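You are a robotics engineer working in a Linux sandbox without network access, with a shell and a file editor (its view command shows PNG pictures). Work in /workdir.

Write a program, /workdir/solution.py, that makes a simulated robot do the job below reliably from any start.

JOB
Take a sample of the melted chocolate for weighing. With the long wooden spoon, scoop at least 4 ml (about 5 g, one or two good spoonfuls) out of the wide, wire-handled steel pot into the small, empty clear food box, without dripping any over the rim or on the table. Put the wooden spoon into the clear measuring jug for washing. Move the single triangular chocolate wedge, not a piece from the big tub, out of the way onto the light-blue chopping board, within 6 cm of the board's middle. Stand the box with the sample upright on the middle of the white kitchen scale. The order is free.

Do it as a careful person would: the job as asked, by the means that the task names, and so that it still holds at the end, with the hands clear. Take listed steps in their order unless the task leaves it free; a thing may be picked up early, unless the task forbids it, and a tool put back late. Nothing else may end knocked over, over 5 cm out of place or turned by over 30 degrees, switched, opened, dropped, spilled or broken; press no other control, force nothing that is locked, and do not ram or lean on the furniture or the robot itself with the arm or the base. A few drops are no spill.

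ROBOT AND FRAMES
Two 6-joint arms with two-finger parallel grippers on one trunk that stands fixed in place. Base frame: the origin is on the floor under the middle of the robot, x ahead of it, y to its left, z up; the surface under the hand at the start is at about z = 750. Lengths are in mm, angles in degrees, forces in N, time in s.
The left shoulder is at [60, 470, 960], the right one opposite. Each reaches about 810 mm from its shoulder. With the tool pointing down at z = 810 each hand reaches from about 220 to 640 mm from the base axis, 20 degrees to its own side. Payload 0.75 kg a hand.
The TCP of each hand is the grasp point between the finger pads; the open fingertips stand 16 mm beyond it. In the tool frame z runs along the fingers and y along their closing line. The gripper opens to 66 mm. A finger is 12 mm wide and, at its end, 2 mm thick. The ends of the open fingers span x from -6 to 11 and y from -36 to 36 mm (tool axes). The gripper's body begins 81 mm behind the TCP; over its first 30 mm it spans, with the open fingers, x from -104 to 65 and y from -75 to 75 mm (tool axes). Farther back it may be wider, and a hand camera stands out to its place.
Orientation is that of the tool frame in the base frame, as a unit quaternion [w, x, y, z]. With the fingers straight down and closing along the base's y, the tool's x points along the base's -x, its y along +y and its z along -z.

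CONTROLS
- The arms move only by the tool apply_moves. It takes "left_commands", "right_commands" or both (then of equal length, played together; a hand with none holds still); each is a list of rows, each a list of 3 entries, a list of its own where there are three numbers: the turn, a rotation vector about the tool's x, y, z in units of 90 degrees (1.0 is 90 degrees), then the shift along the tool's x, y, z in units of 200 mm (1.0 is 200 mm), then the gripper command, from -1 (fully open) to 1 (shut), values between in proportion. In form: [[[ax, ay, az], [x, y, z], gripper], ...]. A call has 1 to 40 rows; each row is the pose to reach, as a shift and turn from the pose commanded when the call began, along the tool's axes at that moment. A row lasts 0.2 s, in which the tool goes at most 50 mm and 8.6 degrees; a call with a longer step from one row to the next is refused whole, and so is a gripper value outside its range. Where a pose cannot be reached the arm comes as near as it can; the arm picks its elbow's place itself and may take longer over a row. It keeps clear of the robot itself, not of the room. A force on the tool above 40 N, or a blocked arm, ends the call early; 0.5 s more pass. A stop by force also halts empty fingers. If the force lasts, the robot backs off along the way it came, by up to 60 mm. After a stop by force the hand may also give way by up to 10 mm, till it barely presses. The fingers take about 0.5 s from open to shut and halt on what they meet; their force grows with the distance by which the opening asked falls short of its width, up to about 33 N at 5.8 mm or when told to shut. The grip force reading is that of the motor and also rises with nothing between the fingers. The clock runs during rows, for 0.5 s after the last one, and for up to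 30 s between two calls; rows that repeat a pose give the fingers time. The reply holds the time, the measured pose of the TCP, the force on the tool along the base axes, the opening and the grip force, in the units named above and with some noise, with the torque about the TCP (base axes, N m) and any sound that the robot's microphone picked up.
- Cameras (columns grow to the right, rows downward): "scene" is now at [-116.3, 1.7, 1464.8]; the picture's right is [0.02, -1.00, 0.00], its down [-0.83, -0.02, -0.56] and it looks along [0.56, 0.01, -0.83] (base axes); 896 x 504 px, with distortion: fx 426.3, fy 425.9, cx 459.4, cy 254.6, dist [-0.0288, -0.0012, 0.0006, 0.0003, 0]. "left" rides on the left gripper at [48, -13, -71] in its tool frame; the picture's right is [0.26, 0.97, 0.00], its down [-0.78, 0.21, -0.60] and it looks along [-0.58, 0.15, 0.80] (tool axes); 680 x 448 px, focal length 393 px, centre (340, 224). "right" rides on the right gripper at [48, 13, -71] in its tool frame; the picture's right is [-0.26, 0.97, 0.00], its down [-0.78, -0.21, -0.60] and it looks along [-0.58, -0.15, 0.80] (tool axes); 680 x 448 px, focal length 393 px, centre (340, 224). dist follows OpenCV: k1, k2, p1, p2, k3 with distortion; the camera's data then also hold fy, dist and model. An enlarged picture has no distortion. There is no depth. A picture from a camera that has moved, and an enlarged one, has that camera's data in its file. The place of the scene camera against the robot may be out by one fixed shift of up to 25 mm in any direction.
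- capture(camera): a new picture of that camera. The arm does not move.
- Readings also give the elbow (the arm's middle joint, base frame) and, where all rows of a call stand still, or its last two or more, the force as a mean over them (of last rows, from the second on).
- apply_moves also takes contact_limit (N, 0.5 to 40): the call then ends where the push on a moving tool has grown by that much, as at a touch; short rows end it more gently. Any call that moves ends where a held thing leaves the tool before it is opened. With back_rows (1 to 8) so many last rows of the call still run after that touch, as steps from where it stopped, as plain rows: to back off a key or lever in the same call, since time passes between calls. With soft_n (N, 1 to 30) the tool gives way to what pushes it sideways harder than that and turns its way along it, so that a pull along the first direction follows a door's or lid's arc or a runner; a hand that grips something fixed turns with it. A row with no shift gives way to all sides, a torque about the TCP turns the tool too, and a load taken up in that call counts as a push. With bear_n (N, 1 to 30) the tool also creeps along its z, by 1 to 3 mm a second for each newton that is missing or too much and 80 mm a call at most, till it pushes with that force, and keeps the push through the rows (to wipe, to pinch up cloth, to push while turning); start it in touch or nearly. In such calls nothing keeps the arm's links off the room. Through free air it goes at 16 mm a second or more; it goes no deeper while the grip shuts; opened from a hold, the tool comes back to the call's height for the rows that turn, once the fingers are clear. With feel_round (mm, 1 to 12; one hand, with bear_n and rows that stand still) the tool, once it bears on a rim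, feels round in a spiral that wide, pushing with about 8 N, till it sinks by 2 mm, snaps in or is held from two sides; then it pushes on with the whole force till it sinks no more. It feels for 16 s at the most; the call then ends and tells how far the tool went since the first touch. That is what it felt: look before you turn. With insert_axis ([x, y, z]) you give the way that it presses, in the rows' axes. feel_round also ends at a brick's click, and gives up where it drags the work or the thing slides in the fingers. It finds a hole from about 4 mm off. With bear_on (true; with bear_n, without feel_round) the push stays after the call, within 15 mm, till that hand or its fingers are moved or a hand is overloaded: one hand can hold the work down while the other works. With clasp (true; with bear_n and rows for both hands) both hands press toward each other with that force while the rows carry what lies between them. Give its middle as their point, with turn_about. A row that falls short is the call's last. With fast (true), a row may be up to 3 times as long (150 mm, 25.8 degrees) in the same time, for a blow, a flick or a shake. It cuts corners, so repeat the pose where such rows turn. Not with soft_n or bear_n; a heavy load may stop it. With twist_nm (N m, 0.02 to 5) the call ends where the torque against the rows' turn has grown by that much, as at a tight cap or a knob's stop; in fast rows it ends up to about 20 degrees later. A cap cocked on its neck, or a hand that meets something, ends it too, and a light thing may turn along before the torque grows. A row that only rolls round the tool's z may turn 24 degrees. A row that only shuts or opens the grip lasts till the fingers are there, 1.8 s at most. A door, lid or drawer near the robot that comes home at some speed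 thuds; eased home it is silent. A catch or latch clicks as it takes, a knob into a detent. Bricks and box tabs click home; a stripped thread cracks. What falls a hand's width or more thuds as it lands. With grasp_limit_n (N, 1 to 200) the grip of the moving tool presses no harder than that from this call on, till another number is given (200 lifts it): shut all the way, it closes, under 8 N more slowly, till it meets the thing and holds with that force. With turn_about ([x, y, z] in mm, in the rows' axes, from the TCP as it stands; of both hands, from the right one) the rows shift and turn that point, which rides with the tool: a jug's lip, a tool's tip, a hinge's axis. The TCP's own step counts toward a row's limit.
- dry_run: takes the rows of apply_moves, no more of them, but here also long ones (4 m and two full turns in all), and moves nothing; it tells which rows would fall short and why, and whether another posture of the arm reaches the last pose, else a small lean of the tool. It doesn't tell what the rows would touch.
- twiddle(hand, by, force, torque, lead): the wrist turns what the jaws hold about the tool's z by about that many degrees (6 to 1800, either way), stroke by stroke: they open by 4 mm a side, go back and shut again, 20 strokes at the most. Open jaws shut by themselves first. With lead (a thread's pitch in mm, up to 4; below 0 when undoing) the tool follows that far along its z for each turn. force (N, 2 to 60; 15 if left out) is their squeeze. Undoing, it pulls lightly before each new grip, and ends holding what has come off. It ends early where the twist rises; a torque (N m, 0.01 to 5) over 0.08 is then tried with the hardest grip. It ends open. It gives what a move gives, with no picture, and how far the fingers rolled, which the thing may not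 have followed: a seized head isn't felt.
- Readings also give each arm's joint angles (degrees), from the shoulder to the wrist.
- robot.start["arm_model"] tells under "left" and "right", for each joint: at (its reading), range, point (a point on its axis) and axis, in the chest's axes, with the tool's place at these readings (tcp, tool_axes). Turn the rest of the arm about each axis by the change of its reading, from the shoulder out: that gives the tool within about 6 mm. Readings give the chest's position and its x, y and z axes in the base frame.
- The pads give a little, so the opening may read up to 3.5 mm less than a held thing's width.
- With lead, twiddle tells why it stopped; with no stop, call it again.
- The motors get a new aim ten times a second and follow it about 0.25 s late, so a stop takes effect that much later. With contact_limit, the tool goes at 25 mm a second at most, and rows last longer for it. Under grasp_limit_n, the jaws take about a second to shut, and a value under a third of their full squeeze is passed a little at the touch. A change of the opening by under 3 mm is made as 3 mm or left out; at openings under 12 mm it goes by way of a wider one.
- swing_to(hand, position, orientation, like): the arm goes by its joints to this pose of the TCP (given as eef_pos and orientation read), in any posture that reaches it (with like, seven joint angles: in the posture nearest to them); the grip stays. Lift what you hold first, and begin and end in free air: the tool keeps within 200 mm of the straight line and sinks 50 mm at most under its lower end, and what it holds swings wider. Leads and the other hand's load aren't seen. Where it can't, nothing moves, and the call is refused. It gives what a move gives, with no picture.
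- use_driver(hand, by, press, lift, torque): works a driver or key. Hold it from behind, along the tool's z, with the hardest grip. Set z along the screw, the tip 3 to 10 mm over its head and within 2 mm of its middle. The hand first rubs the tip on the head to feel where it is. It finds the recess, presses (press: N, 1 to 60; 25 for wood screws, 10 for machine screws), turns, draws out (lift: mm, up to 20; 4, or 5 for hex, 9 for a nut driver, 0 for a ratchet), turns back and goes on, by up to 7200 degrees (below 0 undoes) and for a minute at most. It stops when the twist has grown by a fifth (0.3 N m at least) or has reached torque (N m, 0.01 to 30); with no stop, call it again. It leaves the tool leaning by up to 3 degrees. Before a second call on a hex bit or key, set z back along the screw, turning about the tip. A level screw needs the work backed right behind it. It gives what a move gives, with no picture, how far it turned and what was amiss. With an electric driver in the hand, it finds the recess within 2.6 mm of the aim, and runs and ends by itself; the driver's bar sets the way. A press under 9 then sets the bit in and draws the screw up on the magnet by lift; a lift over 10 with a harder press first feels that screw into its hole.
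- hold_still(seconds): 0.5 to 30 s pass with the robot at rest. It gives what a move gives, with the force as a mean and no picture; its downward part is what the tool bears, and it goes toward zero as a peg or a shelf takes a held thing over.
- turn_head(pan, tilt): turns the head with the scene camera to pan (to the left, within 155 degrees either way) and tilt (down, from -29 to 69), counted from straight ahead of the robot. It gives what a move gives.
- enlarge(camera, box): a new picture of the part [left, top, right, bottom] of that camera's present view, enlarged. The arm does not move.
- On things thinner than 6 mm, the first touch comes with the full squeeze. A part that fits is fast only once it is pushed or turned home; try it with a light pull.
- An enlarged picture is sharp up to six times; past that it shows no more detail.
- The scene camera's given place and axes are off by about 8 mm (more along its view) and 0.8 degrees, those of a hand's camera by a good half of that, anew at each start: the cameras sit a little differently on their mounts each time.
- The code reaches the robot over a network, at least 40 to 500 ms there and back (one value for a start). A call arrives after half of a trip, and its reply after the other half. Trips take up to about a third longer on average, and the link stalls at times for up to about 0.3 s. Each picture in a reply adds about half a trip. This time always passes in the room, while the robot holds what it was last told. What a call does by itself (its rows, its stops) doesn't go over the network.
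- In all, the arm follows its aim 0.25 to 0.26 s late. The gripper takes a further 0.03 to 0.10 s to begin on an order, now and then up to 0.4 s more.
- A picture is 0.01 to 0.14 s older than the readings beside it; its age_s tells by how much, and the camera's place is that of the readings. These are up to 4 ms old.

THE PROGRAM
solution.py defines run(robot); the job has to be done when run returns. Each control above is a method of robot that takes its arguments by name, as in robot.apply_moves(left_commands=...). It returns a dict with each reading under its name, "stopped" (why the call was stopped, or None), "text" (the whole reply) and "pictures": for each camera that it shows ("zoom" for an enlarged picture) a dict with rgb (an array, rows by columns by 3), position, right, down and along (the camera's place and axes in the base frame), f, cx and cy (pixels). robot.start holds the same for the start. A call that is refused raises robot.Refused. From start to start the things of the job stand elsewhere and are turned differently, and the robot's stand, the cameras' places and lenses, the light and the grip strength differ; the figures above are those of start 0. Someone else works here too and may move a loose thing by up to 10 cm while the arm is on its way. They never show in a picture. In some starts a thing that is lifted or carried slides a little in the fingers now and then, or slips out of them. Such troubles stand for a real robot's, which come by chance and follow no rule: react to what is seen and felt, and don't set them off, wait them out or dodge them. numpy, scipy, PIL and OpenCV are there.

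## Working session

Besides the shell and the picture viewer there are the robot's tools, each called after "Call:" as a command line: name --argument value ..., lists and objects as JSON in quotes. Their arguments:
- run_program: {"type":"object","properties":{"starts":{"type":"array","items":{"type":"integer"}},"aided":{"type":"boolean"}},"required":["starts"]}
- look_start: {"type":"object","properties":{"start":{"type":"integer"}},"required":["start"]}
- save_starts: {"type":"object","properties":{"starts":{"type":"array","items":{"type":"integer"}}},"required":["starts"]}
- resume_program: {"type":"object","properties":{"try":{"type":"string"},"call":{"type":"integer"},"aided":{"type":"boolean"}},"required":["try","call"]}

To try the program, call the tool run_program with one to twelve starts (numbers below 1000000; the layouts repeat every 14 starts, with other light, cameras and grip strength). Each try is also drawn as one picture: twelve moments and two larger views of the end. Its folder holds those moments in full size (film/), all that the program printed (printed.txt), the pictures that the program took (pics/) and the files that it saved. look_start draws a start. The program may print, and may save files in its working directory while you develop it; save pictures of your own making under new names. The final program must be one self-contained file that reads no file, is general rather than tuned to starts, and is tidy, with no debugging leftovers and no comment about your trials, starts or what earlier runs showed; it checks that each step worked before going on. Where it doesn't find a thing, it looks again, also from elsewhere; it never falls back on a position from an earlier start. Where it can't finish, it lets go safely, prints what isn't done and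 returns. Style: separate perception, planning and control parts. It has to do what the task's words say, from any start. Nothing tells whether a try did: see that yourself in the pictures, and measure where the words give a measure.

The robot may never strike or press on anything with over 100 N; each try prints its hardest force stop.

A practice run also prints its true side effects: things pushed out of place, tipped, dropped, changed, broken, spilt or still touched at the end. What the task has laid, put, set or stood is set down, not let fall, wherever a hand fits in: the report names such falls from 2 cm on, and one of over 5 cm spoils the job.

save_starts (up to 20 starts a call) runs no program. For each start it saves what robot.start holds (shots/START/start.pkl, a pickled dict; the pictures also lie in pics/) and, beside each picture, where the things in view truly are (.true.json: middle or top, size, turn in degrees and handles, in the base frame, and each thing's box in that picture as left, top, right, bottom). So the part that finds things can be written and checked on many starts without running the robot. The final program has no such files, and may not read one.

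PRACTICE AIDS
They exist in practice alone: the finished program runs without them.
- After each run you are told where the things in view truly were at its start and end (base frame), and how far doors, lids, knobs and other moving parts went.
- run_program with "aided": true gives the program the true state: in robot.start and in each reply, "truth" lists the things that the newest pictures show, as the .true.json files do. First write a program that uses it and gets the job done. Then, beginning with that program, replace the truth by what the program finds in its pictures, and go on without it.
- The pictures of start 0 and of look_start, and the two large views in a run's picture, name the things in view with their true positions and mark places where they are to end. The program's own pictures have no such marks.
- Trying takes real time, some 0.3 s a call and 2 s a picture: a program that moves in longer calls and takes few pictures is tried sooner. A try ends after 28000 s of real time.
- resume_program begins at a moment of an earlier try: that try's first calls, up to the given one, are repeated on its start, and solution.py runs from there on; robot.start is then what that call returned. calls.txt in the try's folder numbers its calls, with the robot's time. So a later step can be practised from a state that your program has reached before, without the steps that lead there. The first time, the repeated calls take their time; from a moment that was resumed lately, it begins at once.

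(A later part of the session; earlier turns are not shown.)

Call:
run_program --starts '[38,40,42,43,44,45,46,49,50,51,52,53]' --aided true

```text
start 38: the program ran to its end; ended at 477 s after 284 calls; force stops 0; side effects: none; picture: runs/030_start38/film.png
truly, at the start (base frame, mm): wooden spoon middle [370.0, -180.0, 758.0], turned 0.0 degrees; melting pot middle [473.0, -38.0, 785.0], turned -102.0 degrees; food box middle [324.0, 119.0, 780.0], turned 175.0 degrees; measuring jug middle [457.0, -293.0, 822.0], turned -5.0 degrees; chocolate wedge middle [381.0, 293.0, 779.0], turned -90.0 degrees; chopping board top [607.0, 213.0, 758.0], turned -93.0 degrees; kitchen scale pan top [378.0, 300.0, 768.0], turned -90.0 degrees; kitchen scale tare button middle [274.0, 245.0, 769.0], slid to -0.0 (shut 0.0, open 2.0); kitchen scale middle [360.0, 300.0, 759.0], turned -90.0 degrees; chopping board middle [608.0, 225.0, 754.0], turned -93.0 degrees; gas knob middle [669.0, 193.0, 798.0], turned to 0.0 degrees (shut 0.0, open 170.0)
truly, at the end (base frame, mm): wooden spoon middle [425.0, -326.0, 879.0], turned 70.0 degrees; melting pot middle [473.0, -38.0, 784.0], turned -102.0 degrees; food box middle [382.0, 306.0, 798.0], turned 180.0 degrees; measuring jug middle [457.0, -293.0, 822.0], turned -5.0 degrees; chocolate wedge middle [592.0, 227.0, 769.0], turned 31.0 degrees; chopping board top [604.0, 215.0, 758.0], turned -93.0 degrees; kitchen scale pan top [378.0, 300.0, 768.0], turned -90.0 degrees; kitchen scale middle [360.0, 300.0, 759.0], turned -90.0 degrees; kitchen scale tare button middle [274.0, 245.0, 769.0], slid to -0.0 (shut 0.0, open 2.0); filled mould middle [589.0, 525.0, 753.0], turned 2.0 degrees
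truly, parts that move: kitchen scale tare button slides from 0 (shut) to 2 (open) mm: -0 at the start, -0 to -0 on the way, -0 at the end; gas knob turns from 0 (shut) to 170 (open) degrees: 0 at the start, 0 to 0 on the way, 0 at the end; cartridge lever slides from 0 (shut) to 34 (open) mm: 34 at the start, 34 to 34 on the way, 34 at the end; cartridge cover turns from 0 (shut) to 100 (open) degrees: -0 at the start, -0 to -0 on the way, -0 at the end
Trouble: the spoon comes up empty
Trouble: the spoon comes up empty
Trouble: the spoon comes up empty
Trouble: the spoon comes up empty
Trouble: the spoon comes up empty
Trouble: the spoon comes up empty
Trouble: the spoon comes up empty
Trouble: the spoon comes up empty
Trouble: the spoon comes up empty
Trouble: the spoon comes up empty
Trouble: the food box is not under the hand
Not done: 4 ml of chocolate in the box

start 40: the program ran to its end; ended at 252 s after 129 calls; force stops 0; side effects: none; picture: runs/030_start40/film.png
truly, at the start (base frame, mm): wooden spoon middle [275.0, -132.0, 758.0], turned -95.0 degrees; melting pot middle [479.0, -50.0, 784.0], turned 90.0 degrees; food box middle [365.0, 130.0, 780.0], turned 17.0 degrees; measuring jug middle [420.0, -241.0, 822.0], turned -89.0 degrees; chocolate wedge middle [381.0, 293.0, 779.0], turned -90.0 degrees; chopping board top [607.0, 213.0, 758.0], turned -93.0 degrees; kitchen scale pan top [378.0, 300.0, 768.0], turned -90.0 degrees; kitchen scale tare button middle [274.0, 245.0, 769.0], slid to -0.0 (shut 0.0, open 2.0); kitchen scale middle [360.0, 300.0, 759.0], turned -90.0 degrees
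truly, at the end (base frame, mm): wooden spoon middle [395.0, -197.0, 879.0], turned -51.0 degrees; melting pot middle [479.0, -50.0, 784.0], turned 90.0 degrees; food box middle [381.0, 290.0, 798.0], turned 2.0 degrees; measuring jug middle [420.0, -241.0, 822.0], turned -89.0 degrees; chocolate wedge middle [600.0, 223.0, 769.0], turned 29.0 degrees; chopping board top [607.0, 213.0, 758.0], turned -93.0 degrees; kitchen scale pan top [378.0, 300.0, 768.0], turned -90.0 degrees; kitchen scale middle [360.0, 300.0, 759.0], turned -90.0 degrees; kitchen scale tare button middle [274.0, 245.0, 769.0], slid to -0.0 (shut 0.0, open 2.0); filled mould middle [589.0, 525.0, 753.0], turned 2.0 degrees
truly, parts that move: kitchen scale tare button slides from 0 (shut) to 2 (open) mm: -0 at the start, -0 to -0 on the way, -0 at the end; gas knob turns from 0 (shut) to 170 (open) degrees: 0 at the start, 0 to 0 on the way, 0 at the end; cartridge lever slides from 0 (shut) to 34 (open) mm: 34 at the start, 34 to 34 on the way, 34 at the end; cartridge cover turns from 0 (shut) to 100 (open) degrees: -0 at the start, -0 to -0 on the way, -0 at the end
The job is done.

start 42: the program ran to its end; ended at 233 s after 131 calls; force stops 0; side effects: none; picture: runs/030_start42/film.png
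truly, at the start (base frame, mm): wooden spoon middle [370.0, -230.0, 758.0], turned 0.0 degrees; melting pot middle [399.0, -84.0, 784.0], turned -90.0 degrees; food box middle [350.0, 72.0, 780.0], turned 175.0 degrees; measuring jug middle [366.0, -355.0, 822.0], turned 0.0 degrees; chocolate wedge middle [381.0, 243.0, 779.0], turned -90.0 degrees; chopping board top [607.0, 163.0, 758.0], turned -93.0 degrees; kitchen scale pan top [378.0, 250.0, 768.0], turned -90.0 degrees; kitchen scale tare button middle [274.0, 195.0, 769.0], slid to -0.0 (shut 0.0, open 2.0); kitchen scale middle [360.0, 250.0, 759.0], turned -90.0 degrees
truly, at the end (base frame, mm): wooden spoon middle [351.0, -393.0, 879.0], turned 92.0 degrees; melting pot middle [399.0, -84.0, 784.0], turned -90.0 degrees; food box middle [384.0, 252.0, 798.0], turned 179.0 degrees; measuring jug middle [366.0, -355.0, 822.0], turned 0.0 degrees; chocolate wedge middle [594.0, 163.0, 769.0], turned -91.0 degrees; chopping board top [604.0, 165.0, 758.0], turned -94.0 degrees; kitchen scale pan top [378.0, 250.0, 768.0], turned -90.0 degrees; kitchen scale middle [360.0, 250.0, 759.0], turned -90.0 degrees; kitchen scale tare button middle [274.0, 195.0, 769.0], slid to -0.0 (shut 0.0, open 2.0); filled mould middle [589.0, 475.0, 753.0], turned 2.0 degrees
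truly, parts that move: kitchen scale tare button slides from 0 (shut) to 2 (open) mm: -0 at the start, -0 to -0 on the way, -0 at the end; gas knob turns from 0 (shut) to 170 (open) degrees: 0 at the start, 0 to 0 on the way, 0 at the end; cartridge lever slides from 0 (shut) to 34 (open) mm: 34 at the start, 34 to 34 on the way, 34 at the end; cartridge cover turns from 0 (shut) to 100 (open) degrees: -0 at the start, -0 to -0 on the way, -0 at the end
The job is done.

start 43: the program ran to its end; ended at 541 s after 259 calls; force stops 0; side effects: none; picture: runs/030_start43/film.png
truly, at the start (base frame, mm): wooden spoon middle [420.0, -180.0, 758.0], turned 0.0 degrees; melting pot middle [529.0, -50.0, 784.0], turned 90.0 degrees; food box middle [461.0, 125.0, 780.0], turned -174.0 degrees; measuring jug middle [475.0, -280.0, 822.0], turned 0.0 degrees; chocolate wedge middle [431.0, 293.0, 779.0], turned -90.0 degrees; chopping board top [657.0, 213.0, 758.0], turned -93.0 degrees; kitchen scale pan top [428.0, 300.0, 768.0], turned -90.0 degrees; kitchen scale tare button middle [324.0, 245.0, 769.0], slid to -0.0 (shut 0.0, open 2.0); kitchen scale middle [410.0, 300.0, 759.0], turned -90.0 degrees
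truly, at the end (base frame, mm): wooden spoon middle [475.0, -315.0, 879.0], turned 110.0 degrees; melting pot middle [529.0, -50.0, 784.0], turned 90.0 degrees; food box middle [429.0, 305.0, 798.0], turned 180.0 degrees; measuring jug middle [475.0, -280.0, 822.0], turned 0.0 degrees; chocolate wedge middle [560.0, 226.0, 765.0], turned -79.0 degrees; chopping board top [657.0, 213.0, 758.0], turned -93.0 degrees; kitchen scale pan top [428.0, 300.0, 768.0], turned -90.0 degrees; kitchen scale middle [410.0, 300.0, 759.0], turned -90.0 degrees; kitchen scale tare button middle [324.0, 245.0, 769.0], slid to -0.0 (shut 0.0, open 2.0)
truly, parts that move: kitchen scale tare button slides from 0 (shut) to 2 (open) mm: -0 at the start, -0 to -0 on the way, -0 at the end; gas knob turns from 0 (shut) to 170 (open) degrees: 0 at the start, 0 to 0 on the way, 0 at the end; cartridge lever slides from 0 (shut) to 34 (open) mm: 34 at the start, 34 to 34 on the way, 34 at the end; dial turns from 0 (shut) to 355 (open) degrees: 0 at the start, 0 to 0 on the way, 0 at the end
Trouble: the left arm was stopped: stopped in row 14 (left hand): the held thing left the tool; the commanded pose is now the measured one
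Trouble: the chocolate wedge is not to be seen
Trouble: the chocolate wedge is not to be seen
Trouble: the chocolate wedge is not to be seen
Trouble: the chocolate wedge is not to be seen
Trouble: the chocolate wedge is not to be seen
Trouble: the chocolate wedge is not to be seen
Trouble: the chocolate wedge is not to be seen
Trouble: the chocolate wedge is not to be seen
Trouble: the chocolate wedge is not to be seen
Trouble: the chocolate wedge is not to be seen
Trouble: the chocolate wedge is not to be seen
Not done: the wedge on the board

start 44: the program ran to its end; ended at 221 s after 125 calls; force stops 0; side effects: none; picture: runs/030_start44/film.png
truly, at the start (base frame, mm): wooden spoon middle [370.0, -180.0, 758.0], turned 0.0 degrees; melting pot middle [479.0, -50.0, 784.0], turned 90.0 degrees; food box middle [306.0, 94.0, 780.0], turned 2.0 degrees; measuring jug middle [425.0, -280.0, 822.0], turned 0.0 degrees; chocolate wedge middle [381.0, 293.0, 779.0], turned -90.0 degrees; chopping board top [607.0, 213.0, 758.0], turned -93.0 degrees; kitchen scale pan top [378.0, 300.0, 768.0], turned -90.0 degrees; kitchen scale tare button middle [274.0, 245.0, 769.0], slid to -0.0 (shut 0.0, open 2.0); kitchen scale middle [360.0, 300.0, 759.0], turned -90.0 degrees; chopping board middle [608.0, 225.0, 754.0], turned -93.0 degrees; gas knob middle [669.0, 193.0, 798.0], turned to 0.0 degrees (shut 0.0, open 170.0); cartridge lever middle [669.0, 137.0, 784.0], slid to 34.0 (shut 0.0, open 34.0)
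truly, at the end (base frame, mm): wooden spoon middle [415.0, -317.0, 879.0], turned 99.0 degrees; melting pot middle [479.0, -50.0, 784.0], turned 90.0 degrees; food box middle [380.0, 293.0, 798.0], turned 1.0 degrees; measuring jug middle [425.0, -280.0, 822.0], turned 0.0 degrees; chocolate wedge middle [606.0, 222.0, 769.0], turned 29.0 degrees; chopping board top [607.0, 213.0, 758.0], turned -93.0 degrees; kitchen scale pan top [378.0, 300.0, 768.0], turned -90.0 degrees; kitchen scale middle [360.0, 300.0, 759.0], turned -90.0 degrees; kitchen scale tare button middle [274.0, 245.0, 769.0], slid to -0.0 (shut 0.0, open 2.0); filled mould middle [589.0, 525.0, 753.0], turned 2.0 degrees
truly, parts that move: kitchen scale tare button slides from 0 (shut) to 2 (open) mm: -0 at the start, -0 to -0 on the way, -0 at the end; gas knob turns from 0 (shut) to 170 (open) degrees: 0 at the start, 0 to 0 on the way, 0 at the end; cartridge lever slides from 0 (shut) to 34 (open) mm: 34 at the start, 34 to 34 on the way, 34 at the end; cartridge cover turns from 0 (shut) to 100 (open) degrees: -0 at the start, -0 to -0 on the way, -0 at the end
The job is done.

start 45: the program ran to its end; ended at 210 s after 128 calls; force stops 0; side effects: none; picture: runs/030_start45/film.png
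truly, at the start (base frame, mm): wooden spoon middle [370.0, -230.0, 758.0], turned 0.0 degrees; melting pot middle [432.0, -100.0, 784.0], turned -86.0 degrees; food box middle [335.0, 86.0, 780.0], turned -173.0 degrees; measuring jug middle [455.0, -349.0, 822.0], turned 0.0 degrees; chocolate wedge middle [381.0, 243.0, 779.0], turned -90.0 degrees; chopping board top [607.0, 163.0, 758.0], turned -93.0 degrees; kitchen scale pan top [378.0, 250.0, 768.0], turned -90.0 degrees; kitchen scale tare button middle [274.0, 195.0, 769.0], slid to -0.0 (shut 0.0, open 2.0); kitchen scale middle [360.0, 250.0, 759.0], turned -90.0 degrees
truly, at the end (base frame, mm): wooden spoon middle [453.0, -385.0, 879.0], turned 111.0 degrees; melting pot middle [432.0, -100.0, 784.0], turned -86.0 degrees; food box middle [384.0, 241.0, 798.0], turned -180.0 degrees; measuring jug middle [455.0, -349.0, 822.0], turned 0.0 degrees; chocolate wedge middle [599.0, 159.0, 769.0], turned -90.0 degrees; chopping board top [606.0, 163.0, 758.0], turned -94.0 degrees; kitchen scale pan top [378.0, 250.0, 768.0], turned -90.0 degrees; kitchen scale middle [360.0, 250.0, 759.0], turned -90.0 degrees; kitchen scale tare button middle [274.0, 195.0, 769.0], slid to -0.0 (shut 0.0, open 2.0); filled mould middle [589.0, 475.0, 753.0], turned 2.0 degrees
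truly, parts that move: kitchen scale tare button slides from 0 (shut) to 2 (open) mm: -0 at the start, -0 to -0 on the way, -0 at the end; gas knob turns from 0 (shut) to 170 (open) degrees: 0 at the start, 0 to 0 on the way, 0 at the end; cartridge lever slides from 0 (shut) to 34 (open) mm: 34 at the start, 34 to 34 on the way, 34 at the end; cartridge cover turns from 0 (shut) to 100 (open) degrees: -0 at the start, -0 to -0 on the way, -0 at the end; dial turns from 0 (shut) to 355 (open) degrees: 0 at the start, 0 to 0 on the way, 0 at the end
The job is done.

start 46: the program ran to its end; ended at 224 s after 124 calls; force stops 0; side effects: none; picture: runs/030_start46/film.png
truly, at the start (base frame, mm): wooden spoon middle [370.0, -180.0, 758.0], turned 0.0 degrees; melting pot middle [479.0, -50.0, 784.0], turned 90.0 degrees; food box middle [330.0, 105.0, 780.0], turned 165.0 degrees; measuring jug middle [425.0, -280.0, 822.0], turned 0.0 degrees; chocolate wedge middle [381.0, 293.0, 779.0], turned -90.0 degrees; chopping board top [607.0, 213.0, 758.0], turned -93.0 degrees; kitchen scale pan top [378.0, 300.0, 768.0], turned -90.0 degrees; kitchen scale tare button middle [274.0, 245.0, 769.0], slid to -0.0 (shut 0.0, open 2.0); kitchen scale middle [360.0, 300.0, 759.0], turned -90.0 degrees
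truly, at the end (base frame, mm): wooden spoon middle [425.0, -315.0, 879.0], turned 114.0 degrees; melting pot middle [479.0, -50.0, 784.0], turned 90.0 degrees; food box middle [384.0, 305.0, 798.0], turned 180.0 degrees; measuring jug middle [425.0, -280.0, 822.0], turned 0.0 degrees; chocolate wedge middle [592.0, 220.0, 769.0], turned 32.0 degrees; chopping board top [607.0, 213.0, 758.0], turned -93.0 degrees; kitchen scale pan top [378.0, 300.0, 768.0], turned -90.0 degrees; kitchen scale middle [360.0, 300.0, 759.0], turned -90.0 degrees; kitchen scale tare button middle [274.0, 245.0, 769.0], slid to -0.0 (shut 0.0, open 2.0); filled mould middle [589.0, 525.0, 753.0], turned 2.0 degrees
truly, parts that move: kitchen scale tare button slides from 0 (shut) to 2 (open) mm: -0 at the start, -0 to -0 on the way, -0 at the end; gas knob turns from 0 (shut) to 170 (open) degrees: 0 at the start, 0 to 0 on the way, 0 at the end; cartridge lever slides from 0 (shut) to 34 (open) mm: 34 at the start, 34 to 34 on the way, 34 at the end; cartridge cover turns from 0 (shut) to 100 (open) degrees: -0 at the start, -0 to -0 on the way, -0 at the end
The job is done.

start 49: the program ran to its end; ended at 276 s after 157 calls; force stops 0; side effects: none; picture: runs/030_start49/film.png
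truly, at the start (base frame, mm): wooden spoon middle [292.0, -181.0, 758.0], turned -88.0 degrees; melting pot middle [479.0, -50.0, 784.0], turned 90.0 degrees; food box middle [384.0, 112.0, 780.0], turned 165.0 degrees; measuring jug middle [425.0, -280.0, 822.0], turned 0.0 degrees; chocolate wedge middle [381.0, 293.0, 779.0], turned -90.0 degrees; chopping board top [607.0, 213.0, 758.0], turned -93.0 degrees; kitchen scale pan top [378.0, 300.0, 768.0], turned -90.0 degrees; kitchen scale tare button middle [274.0, 245.0, 769.0], slid to -0.0 (shut 0.0, open 2.0); kitchen scale middle [360.0, 300.0, 759.0], turned -90.0 degrees
truly, at the end (base frame, mm): wooden spoon middle [428.0, -313.0, 879.0], turned 117.0 degrees; melting pot middle [479.0, -50.0, 784.0], turned 90.0 degrees; food box middle [379.0, 303.0, 798.0], turned 180.0 degrees; measuring jug middle [425.0, -280.0, 822.0], turned 0.0 degrees; chocolate wedge middle [599.0, 226.0, 769.0], turned 30.0 degrees; chopping board top [607.0, 213.0, 758.0], turned -93.0 degrees; kitchen scale pan top [378.0, 300.0, 768.0], turned -90.0 degrees; kitchen scale middle [360.0, 300.0, 759.0], turned -90.0 degrees; kitchen scale tare button middle [274.0, 245.0, 769.0], slid to -0.0 (shut 0.0, open 2.0); filled mould middle [589.0, 525.0, 753.0], turned 2.0 degrees
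truly, parts that move: kitchen scale tare button slides from 0 (shut) to 2 (open) mm: -0 at the start, -0 to -0 on the way, -0 at the end; gas knob turns from 0 (shut) to 170 (open) degrees: 0 at the start, 0 to 0 on the way, 0 at the end; cartridge lever slides from 0 (shut) to 34 (open) mm: 34 at the start, 34 to 34 on the way, 34 at the end; cartridge cover turns from 0 (shut) to 100 (open) degrees: -0 at the start, -0 to -0 on the way, -0 at the end; dial turns from 0 (shut) to 355 (open) degrees: 0 at the start, 0 to 0 on the way, 0 at the end
Trouble: the right arm was stopped: stopped in row 14 (right hand): the held thing left the tool; the commanded pose is now the measured one
The job is done.

start 50: the program ran to its end; ended at 229 s after 131 calls; force stops 0; side effects: none; picture: runs/030_start50/film.png
truly, at the start (base frame, mm): wooden spoon middle [420.0, -180.0, 758.0], turned 0.0 degrees; melting pot middle [529.0, -50.0, 784.0], turned 90.0 degrees; food box middle [397.0, 98.0, 780.0], turned 3.0 degrees; measuring jug middle [415.0, -290.0, 822.0], turned 172.0 degrees; chocolate wedge middle [431.0, 293.0, 779.0], turned -90.0 degrees; chopping board top [657.0, 213.0, 758.0], turned -93.0 degrees; kitchen scale pan top [428.0, 300.0, 768.0], turned -90.0 degrees; kitchen scale tare button middle [324.0, 245.0, 769.0], slid to -0.0 (shut 0.0, open 2.0); kitchen scale middle [410.0, 300.0, 759.0], turned -90.0 degrees
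truly, at the end (base frame, mm): wooden spoon middle [441.0, -329.0, 879.0], turned 103.0 degrees; melting pot middle [529.0, -50.0, 784.0], turned 90.0 degrees; food box middle [425.0, 290.0, 798.0], turned 1.0 degrees; measuring jug middle [415.0, -290.0, 822.0], turned 172.0 degrees; chocolate wedge middle [640.0, 225.0, 769.0], turned 91.0 degrees; chopping board top [655.0, 213.0, 758.0], turned -94.0 degrees; kitchen scale pan top [428.0, 300.0, 768.0], turned -90.0 degrees; kitchen scale middle [410.0, 300.0, 759.0], turned -90.0 degrees; kitchen scale tare button middle [324.0, 245.0, 769.0], slid to -0.0 (shut 0.0, open 2.0)
truly, parts that move: kitchen scale tare button slides from 0 (shut) to 2 (open) mm: -0 at the start, -0 to -0 on the way, -0 at the end; gas knob turns from 0 (shut) to 170 (open) degrees: 0 at the start, 0 to 0 on the way, 0 at the end; cartridge lever slides from 0 (shut) to 34 (open) mm: 34 at the start, 34 to 34 on the way, 34 at the end; cartridge cover turns from 0 (shut) to 100 (open) degrees: -0 at the start, -0 to -0 on the way, -0 at the end
The job is done.

start 51: the program ran to its end; ended at 248 s after 134 calls; force stops 0; side effects: none; picture: runs/030_start51/film.png
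truly, at the start (base frame, mm): wooden spoon middle [420.0, -180.0, 758.0], turned 0.0 degrees; melting pot middle [469.0, -63.0, 784.0], turned -90.0 degrees; food box middle [335.0, 82.0, 780.0], turned 2.0 degrees; measuring jug middle [475.0, -280.0, 822.0], turned 0.0 degrees; chocolate wedge middle [431.0, 293.0, 779.0], turned -90.0 degrees; chopping board top [657.0, 213.0, 758.0], turned -93.0 degrees; kitchen scale pan top [428.0, 300.0, 768.0], turned -90.0 degrees; kitchen scale tare button middle [324.0, 245.0, 769.0], slid to -0.0 (shut 0.0, open 2.0); kitchen scale middle [410.0, 300.0, 759.0], turned -90.0 degrees
truly, at the end (base frame, mm): wooden spoon middle [474.0, -316.0, 879.0], turned 110.0 degrees; melting pot middle [469.0, -63.0, 784.0], turned -90.0 degrees; food box middle [428.0, 290.0, 798.0], turned 1.0 degrees; measuring jug middle [475.0, -280.0, 822.0], turned 0.0 degrees; chocolate wedge middle [642.0, 223.0, 769.0], turned 91.0 degrees; chopping board top [657.0, 213.0, 758.0], turned -93.0 degrees; kitchen scale pan top [428.0, 300.0, 768.0], turned -90.0 degrees; kitchen scale middle [410.0, 300.0, 759.0], turned -90.0 degrees; kitchen scale tare button middle [324.0, 245.0, 769.0], slid to -0.0 (shut 0.0, open 2.0)
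truly, parts that move: kitchen scale tare button slides from 0 (shut) to 2 (open) mm: -0 at the start, -0 to -0 on the way, -0 at the end; gas knob turns from 0 (shut) to 170 (open) degrees: 0 at the start, 0 to 0 on the way, 0 at the end; cartridge lever slides from 0 (shut) to 34 (open) mm: 34 at the start, 34 to 34 on the way, 34 at the end; cartridge cover turns from 0 (shut) to 100 (open) degrees: -0 at the start, -0 to -0 on the way, -0 at the end; dial turns from 0 (shut) to 355 (open) degrees: 0 at the start, 0 to 0 on the way, 0 at the end
The job is done.

start 52: the program ran to its end; ended at 232 s after 126 calls; force stops 0; side effects: none; picture: runs/030_start52/film.png
truly, at the start (base frame, mm): wooden spoon middle [370.0, -180.0, 758.0], turned 0.0 degrees; melting pot middle [473.0, -38.0, 785.0], turned -102.0 degrees; food box middle [324.0, 119.0, 780.0], turned 175.0 degrees; measuring jug middle [457.0, -293.0, 822.0], turned -5.0 degrees; chocolate wedge middle [381.0, 293.0, 779.0], turned -90.0 degrees; chopping board top [607.0, 213.0, 758.0], turned -93.0 degrees; kitchen scale pan top [378.0, 300.0, 768.0], turned -90.0 degrees; kitchen scale tare button middle [274.0, 245.0, 769.0], slid to -0.0 (shut 0.0, open 2.0); kitchen scale middle [360.0, 300.0, 759.0], turned -90.0 degrees; chopping board middle [608.0, 225.0, 754.0], turned -93.0 degrees
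truly, at the end (base frame, mm): wooden spoon middle [454.0, -329.0, 879.0], turned 109.0 degrees; melting pot middle [473.0, -38.0, 785.0], turned -102.0 degrees; food box middle [379.0, 304.0, 798.0], turned 179.0 degrees; measuring jug middle [457.0, -293.0, 822.0], turned -5.0 degrees; chocolate wedge middle [594.0, 225.0, 769.0], turned 31.0 degrees; chopping board top [606.0, 213.0, 758.0], turned -93.0 degrees; kitchen scale pan top [378.0, 300.0, 768.0], turned -90.0 degrees; kitchen scale middle [360.0, 300.0, 759.0], turned -90.0 degrees; kitchen scale tare button middle [274.0, 245.0, 769.0], slid to -0.0 (shut 0.0, open 2.0); filled mould middle [589.0, 525.0, 753.0], turned 2.0 degrees
truly, parts that move: kitchen scale tare button slides from 0 (shut) to 2 (open) mm: -0 at the start, -0 to -0 on the way, -0 at the end; gas knob turns from 0 (shut) to 170 (open) degrees: 0 at the start, 0 to 0 on the way, 0 at the end; cartridge lever slides from 0 (shut) to 34 (open) mm: 34 at the start, 34 to 34 on the way, 34 at the end; cartridge cover turns from 0 (shut) to 100 (open) degrees: -0 at the start, -0 to -0 on the way, -0 at the end; dial turns from 0 (shut) to 355 (open) degrees: 0 at the start, 0 to 0 on the way, 0 at the end
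The job is done.

start 53: the program ran to its end; ended at 324 s after 195 calls; force stops 0; side effects: none; picture: runs/030_start53/film.png
truly, at the start (base frame, mm): wooden spoon middle [370.0, -180.0, 758.0], turned 0.0 degrees; melting pot middle [386.0, -25.0, 784.0], turned -85.0 degrees; food box middle [361.0, 132.0, 780.0], turned -14.0 degrees; measuring jug middle [349.0, -295.0, 822.0], turned 9.0 degrees; chocolate wedge middle [381.0, 293.0, 779.0], turned -90.0 degrees; chopping board top [607.0, 213.0, 758.0], turned -93.0 degrees; kitchen scale pan top [378.0, 300.0, 768.0], turned -90.0 degrees; kitchen scale tare button middle [274.0, 245.0, 769.0], slid to -0.0 (shut 0.0, open 2.0); kitchen scale middle [360.0, 300.0, 759.0], turned -90.0 degrees; chopping board middle [608.0, 225.0, 754.0], turned -93.0 degrees
truly, at the end (base frame, mm): wooden spoon middle [356.0, -329.0, 879.0], turned 121.0 degrees; melting pot middle [386.0, -25.0, 784.0], turned -85.0 degrees; food box middle [381.0, 302.0, 798.0], turned -1.0 degrees; measuring jug middle [349.0, -295.0, 822.0], turned 9.0 degrees; chocolate wedge middle [603.0, 222.0, 769.0], turned 28.0 degrees; chopping board top [607.0, 213.0, 758.0], turned -93.0 degrees; kitchen scale pan top [378.0, 300.0, 768.0], turned -90.0 degrees; kitchen scale middle [360.0, 300.0, 759.0], turned -90.0 degrees; kitchen scale tare button middle [274.0, 245.0, 769.0], slid to -0.0 (shut 0.0, open 2.0); filled mould middle [589.0, 525.0, 753.0], turned 2.0 degrees
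truly, parts that move: kitchen scale tare button slides from 0 (shut) to 2 (open) mm: -0 at the start, -0 to -0 on the way, -0 at the end; gas knob turns from 0 (shut) to 170 (open) degrees: 0 at the start, 0 to 0 on the way, 0 at the end; cartridge lever slides from 0 (shut) to 34 (open) mm: 34 at the start, 34 to 34 on the way, 34 at the end; cartridge cover turns from 0 (shut) to 100 (open) degrees: -0 at the start, -0 to -0 on the way, -0 at the end
Trouble: the right arm was stopped: stopped in row 6 (right hand): the held thing left the tool; the commanded pose is now the measured one
The job is done.
```

```bash
cd /workdir; ls; ls runs | tail -15; wc -l src/*.py; ls runs/030_start38 runs/030_start38/pics | head -100
```

```text
__pycache__
build.sh
data
dev
pics
runs
shots
solution.py
src
start0
029_start41
029_start47
029_start48
030_start38
030_start40
030_start42
030_start43
030_start44
030_start45
030_start46
030_start49
030_start50
030_start51
030_start52
030_start53
  114 src/a_base.py
  479 src/b_see.py
  390 src/c_plan.py
  290 src/d_control.py
  504 src/e_job.py
 1777 total
runs/030_start38:
calls.pkl
calls.txt
film
film.png
log.txt
pics
printed.txt
say.txt
solution.py

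runs/030_start38/pics:
000_left.json
000_left.png
000_right.json
000_right.png
000_scene.json
000_scene.png
001_left.json
001_left.png
003_right.json
003_right.png
007_scene.json
007_scene.png
008_zoom.json
008_zoom.png
009_zoom.json
009_zoom.png
010_zoom.json
010_zoom.png
011_zoom.json
011_zoom.png
013_zoom.json
013_zoom.png
015_zoom.json
015_zoom.png
016_left.json
016_left.png
019_left.json
019_left.png
021_left.json
021_left.png
028_zoom.json
028_zoom.png
036_zoom.json
036_zoom.png
037_zoom.json
037_zoom.png
040_zoom.json
040_zoom.png
041_left.json
041_left.png
042_zoom.json
042_zoom.png
043_zoom.json
043_zoom.png
046_zoom.json
046_zoom.png
047_right.json
047_right.png
051_zoom.json
051_zoom.png
052_right.json
052_right.png
054_right.json
054_right.png
057_right.json
057_right.png
075_zoom.json
075_zoom.png
076_zoom.json
076_zoom.png
078_zoom.json
078_zoom.png
079_zoom.json
079_zoom.png
083_zoom.json
083_zoom.png
084_zoom.json
084_zoom.png
089_zoom.json
089_zoom.png
090_zoom.json
090_zoom.png
093_zoom.json
093_zoom.png
094_zoom.json
094_zoom.png
097_zoom.json
097_zoom.png
098_zoom.json
098_zoom.png
102_zoom.json
102_zoom.png
103_zoom.json
103_zoom.png
108_zoom.json
108_zoom.png
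109_zoom.json
109_zoom.png
```

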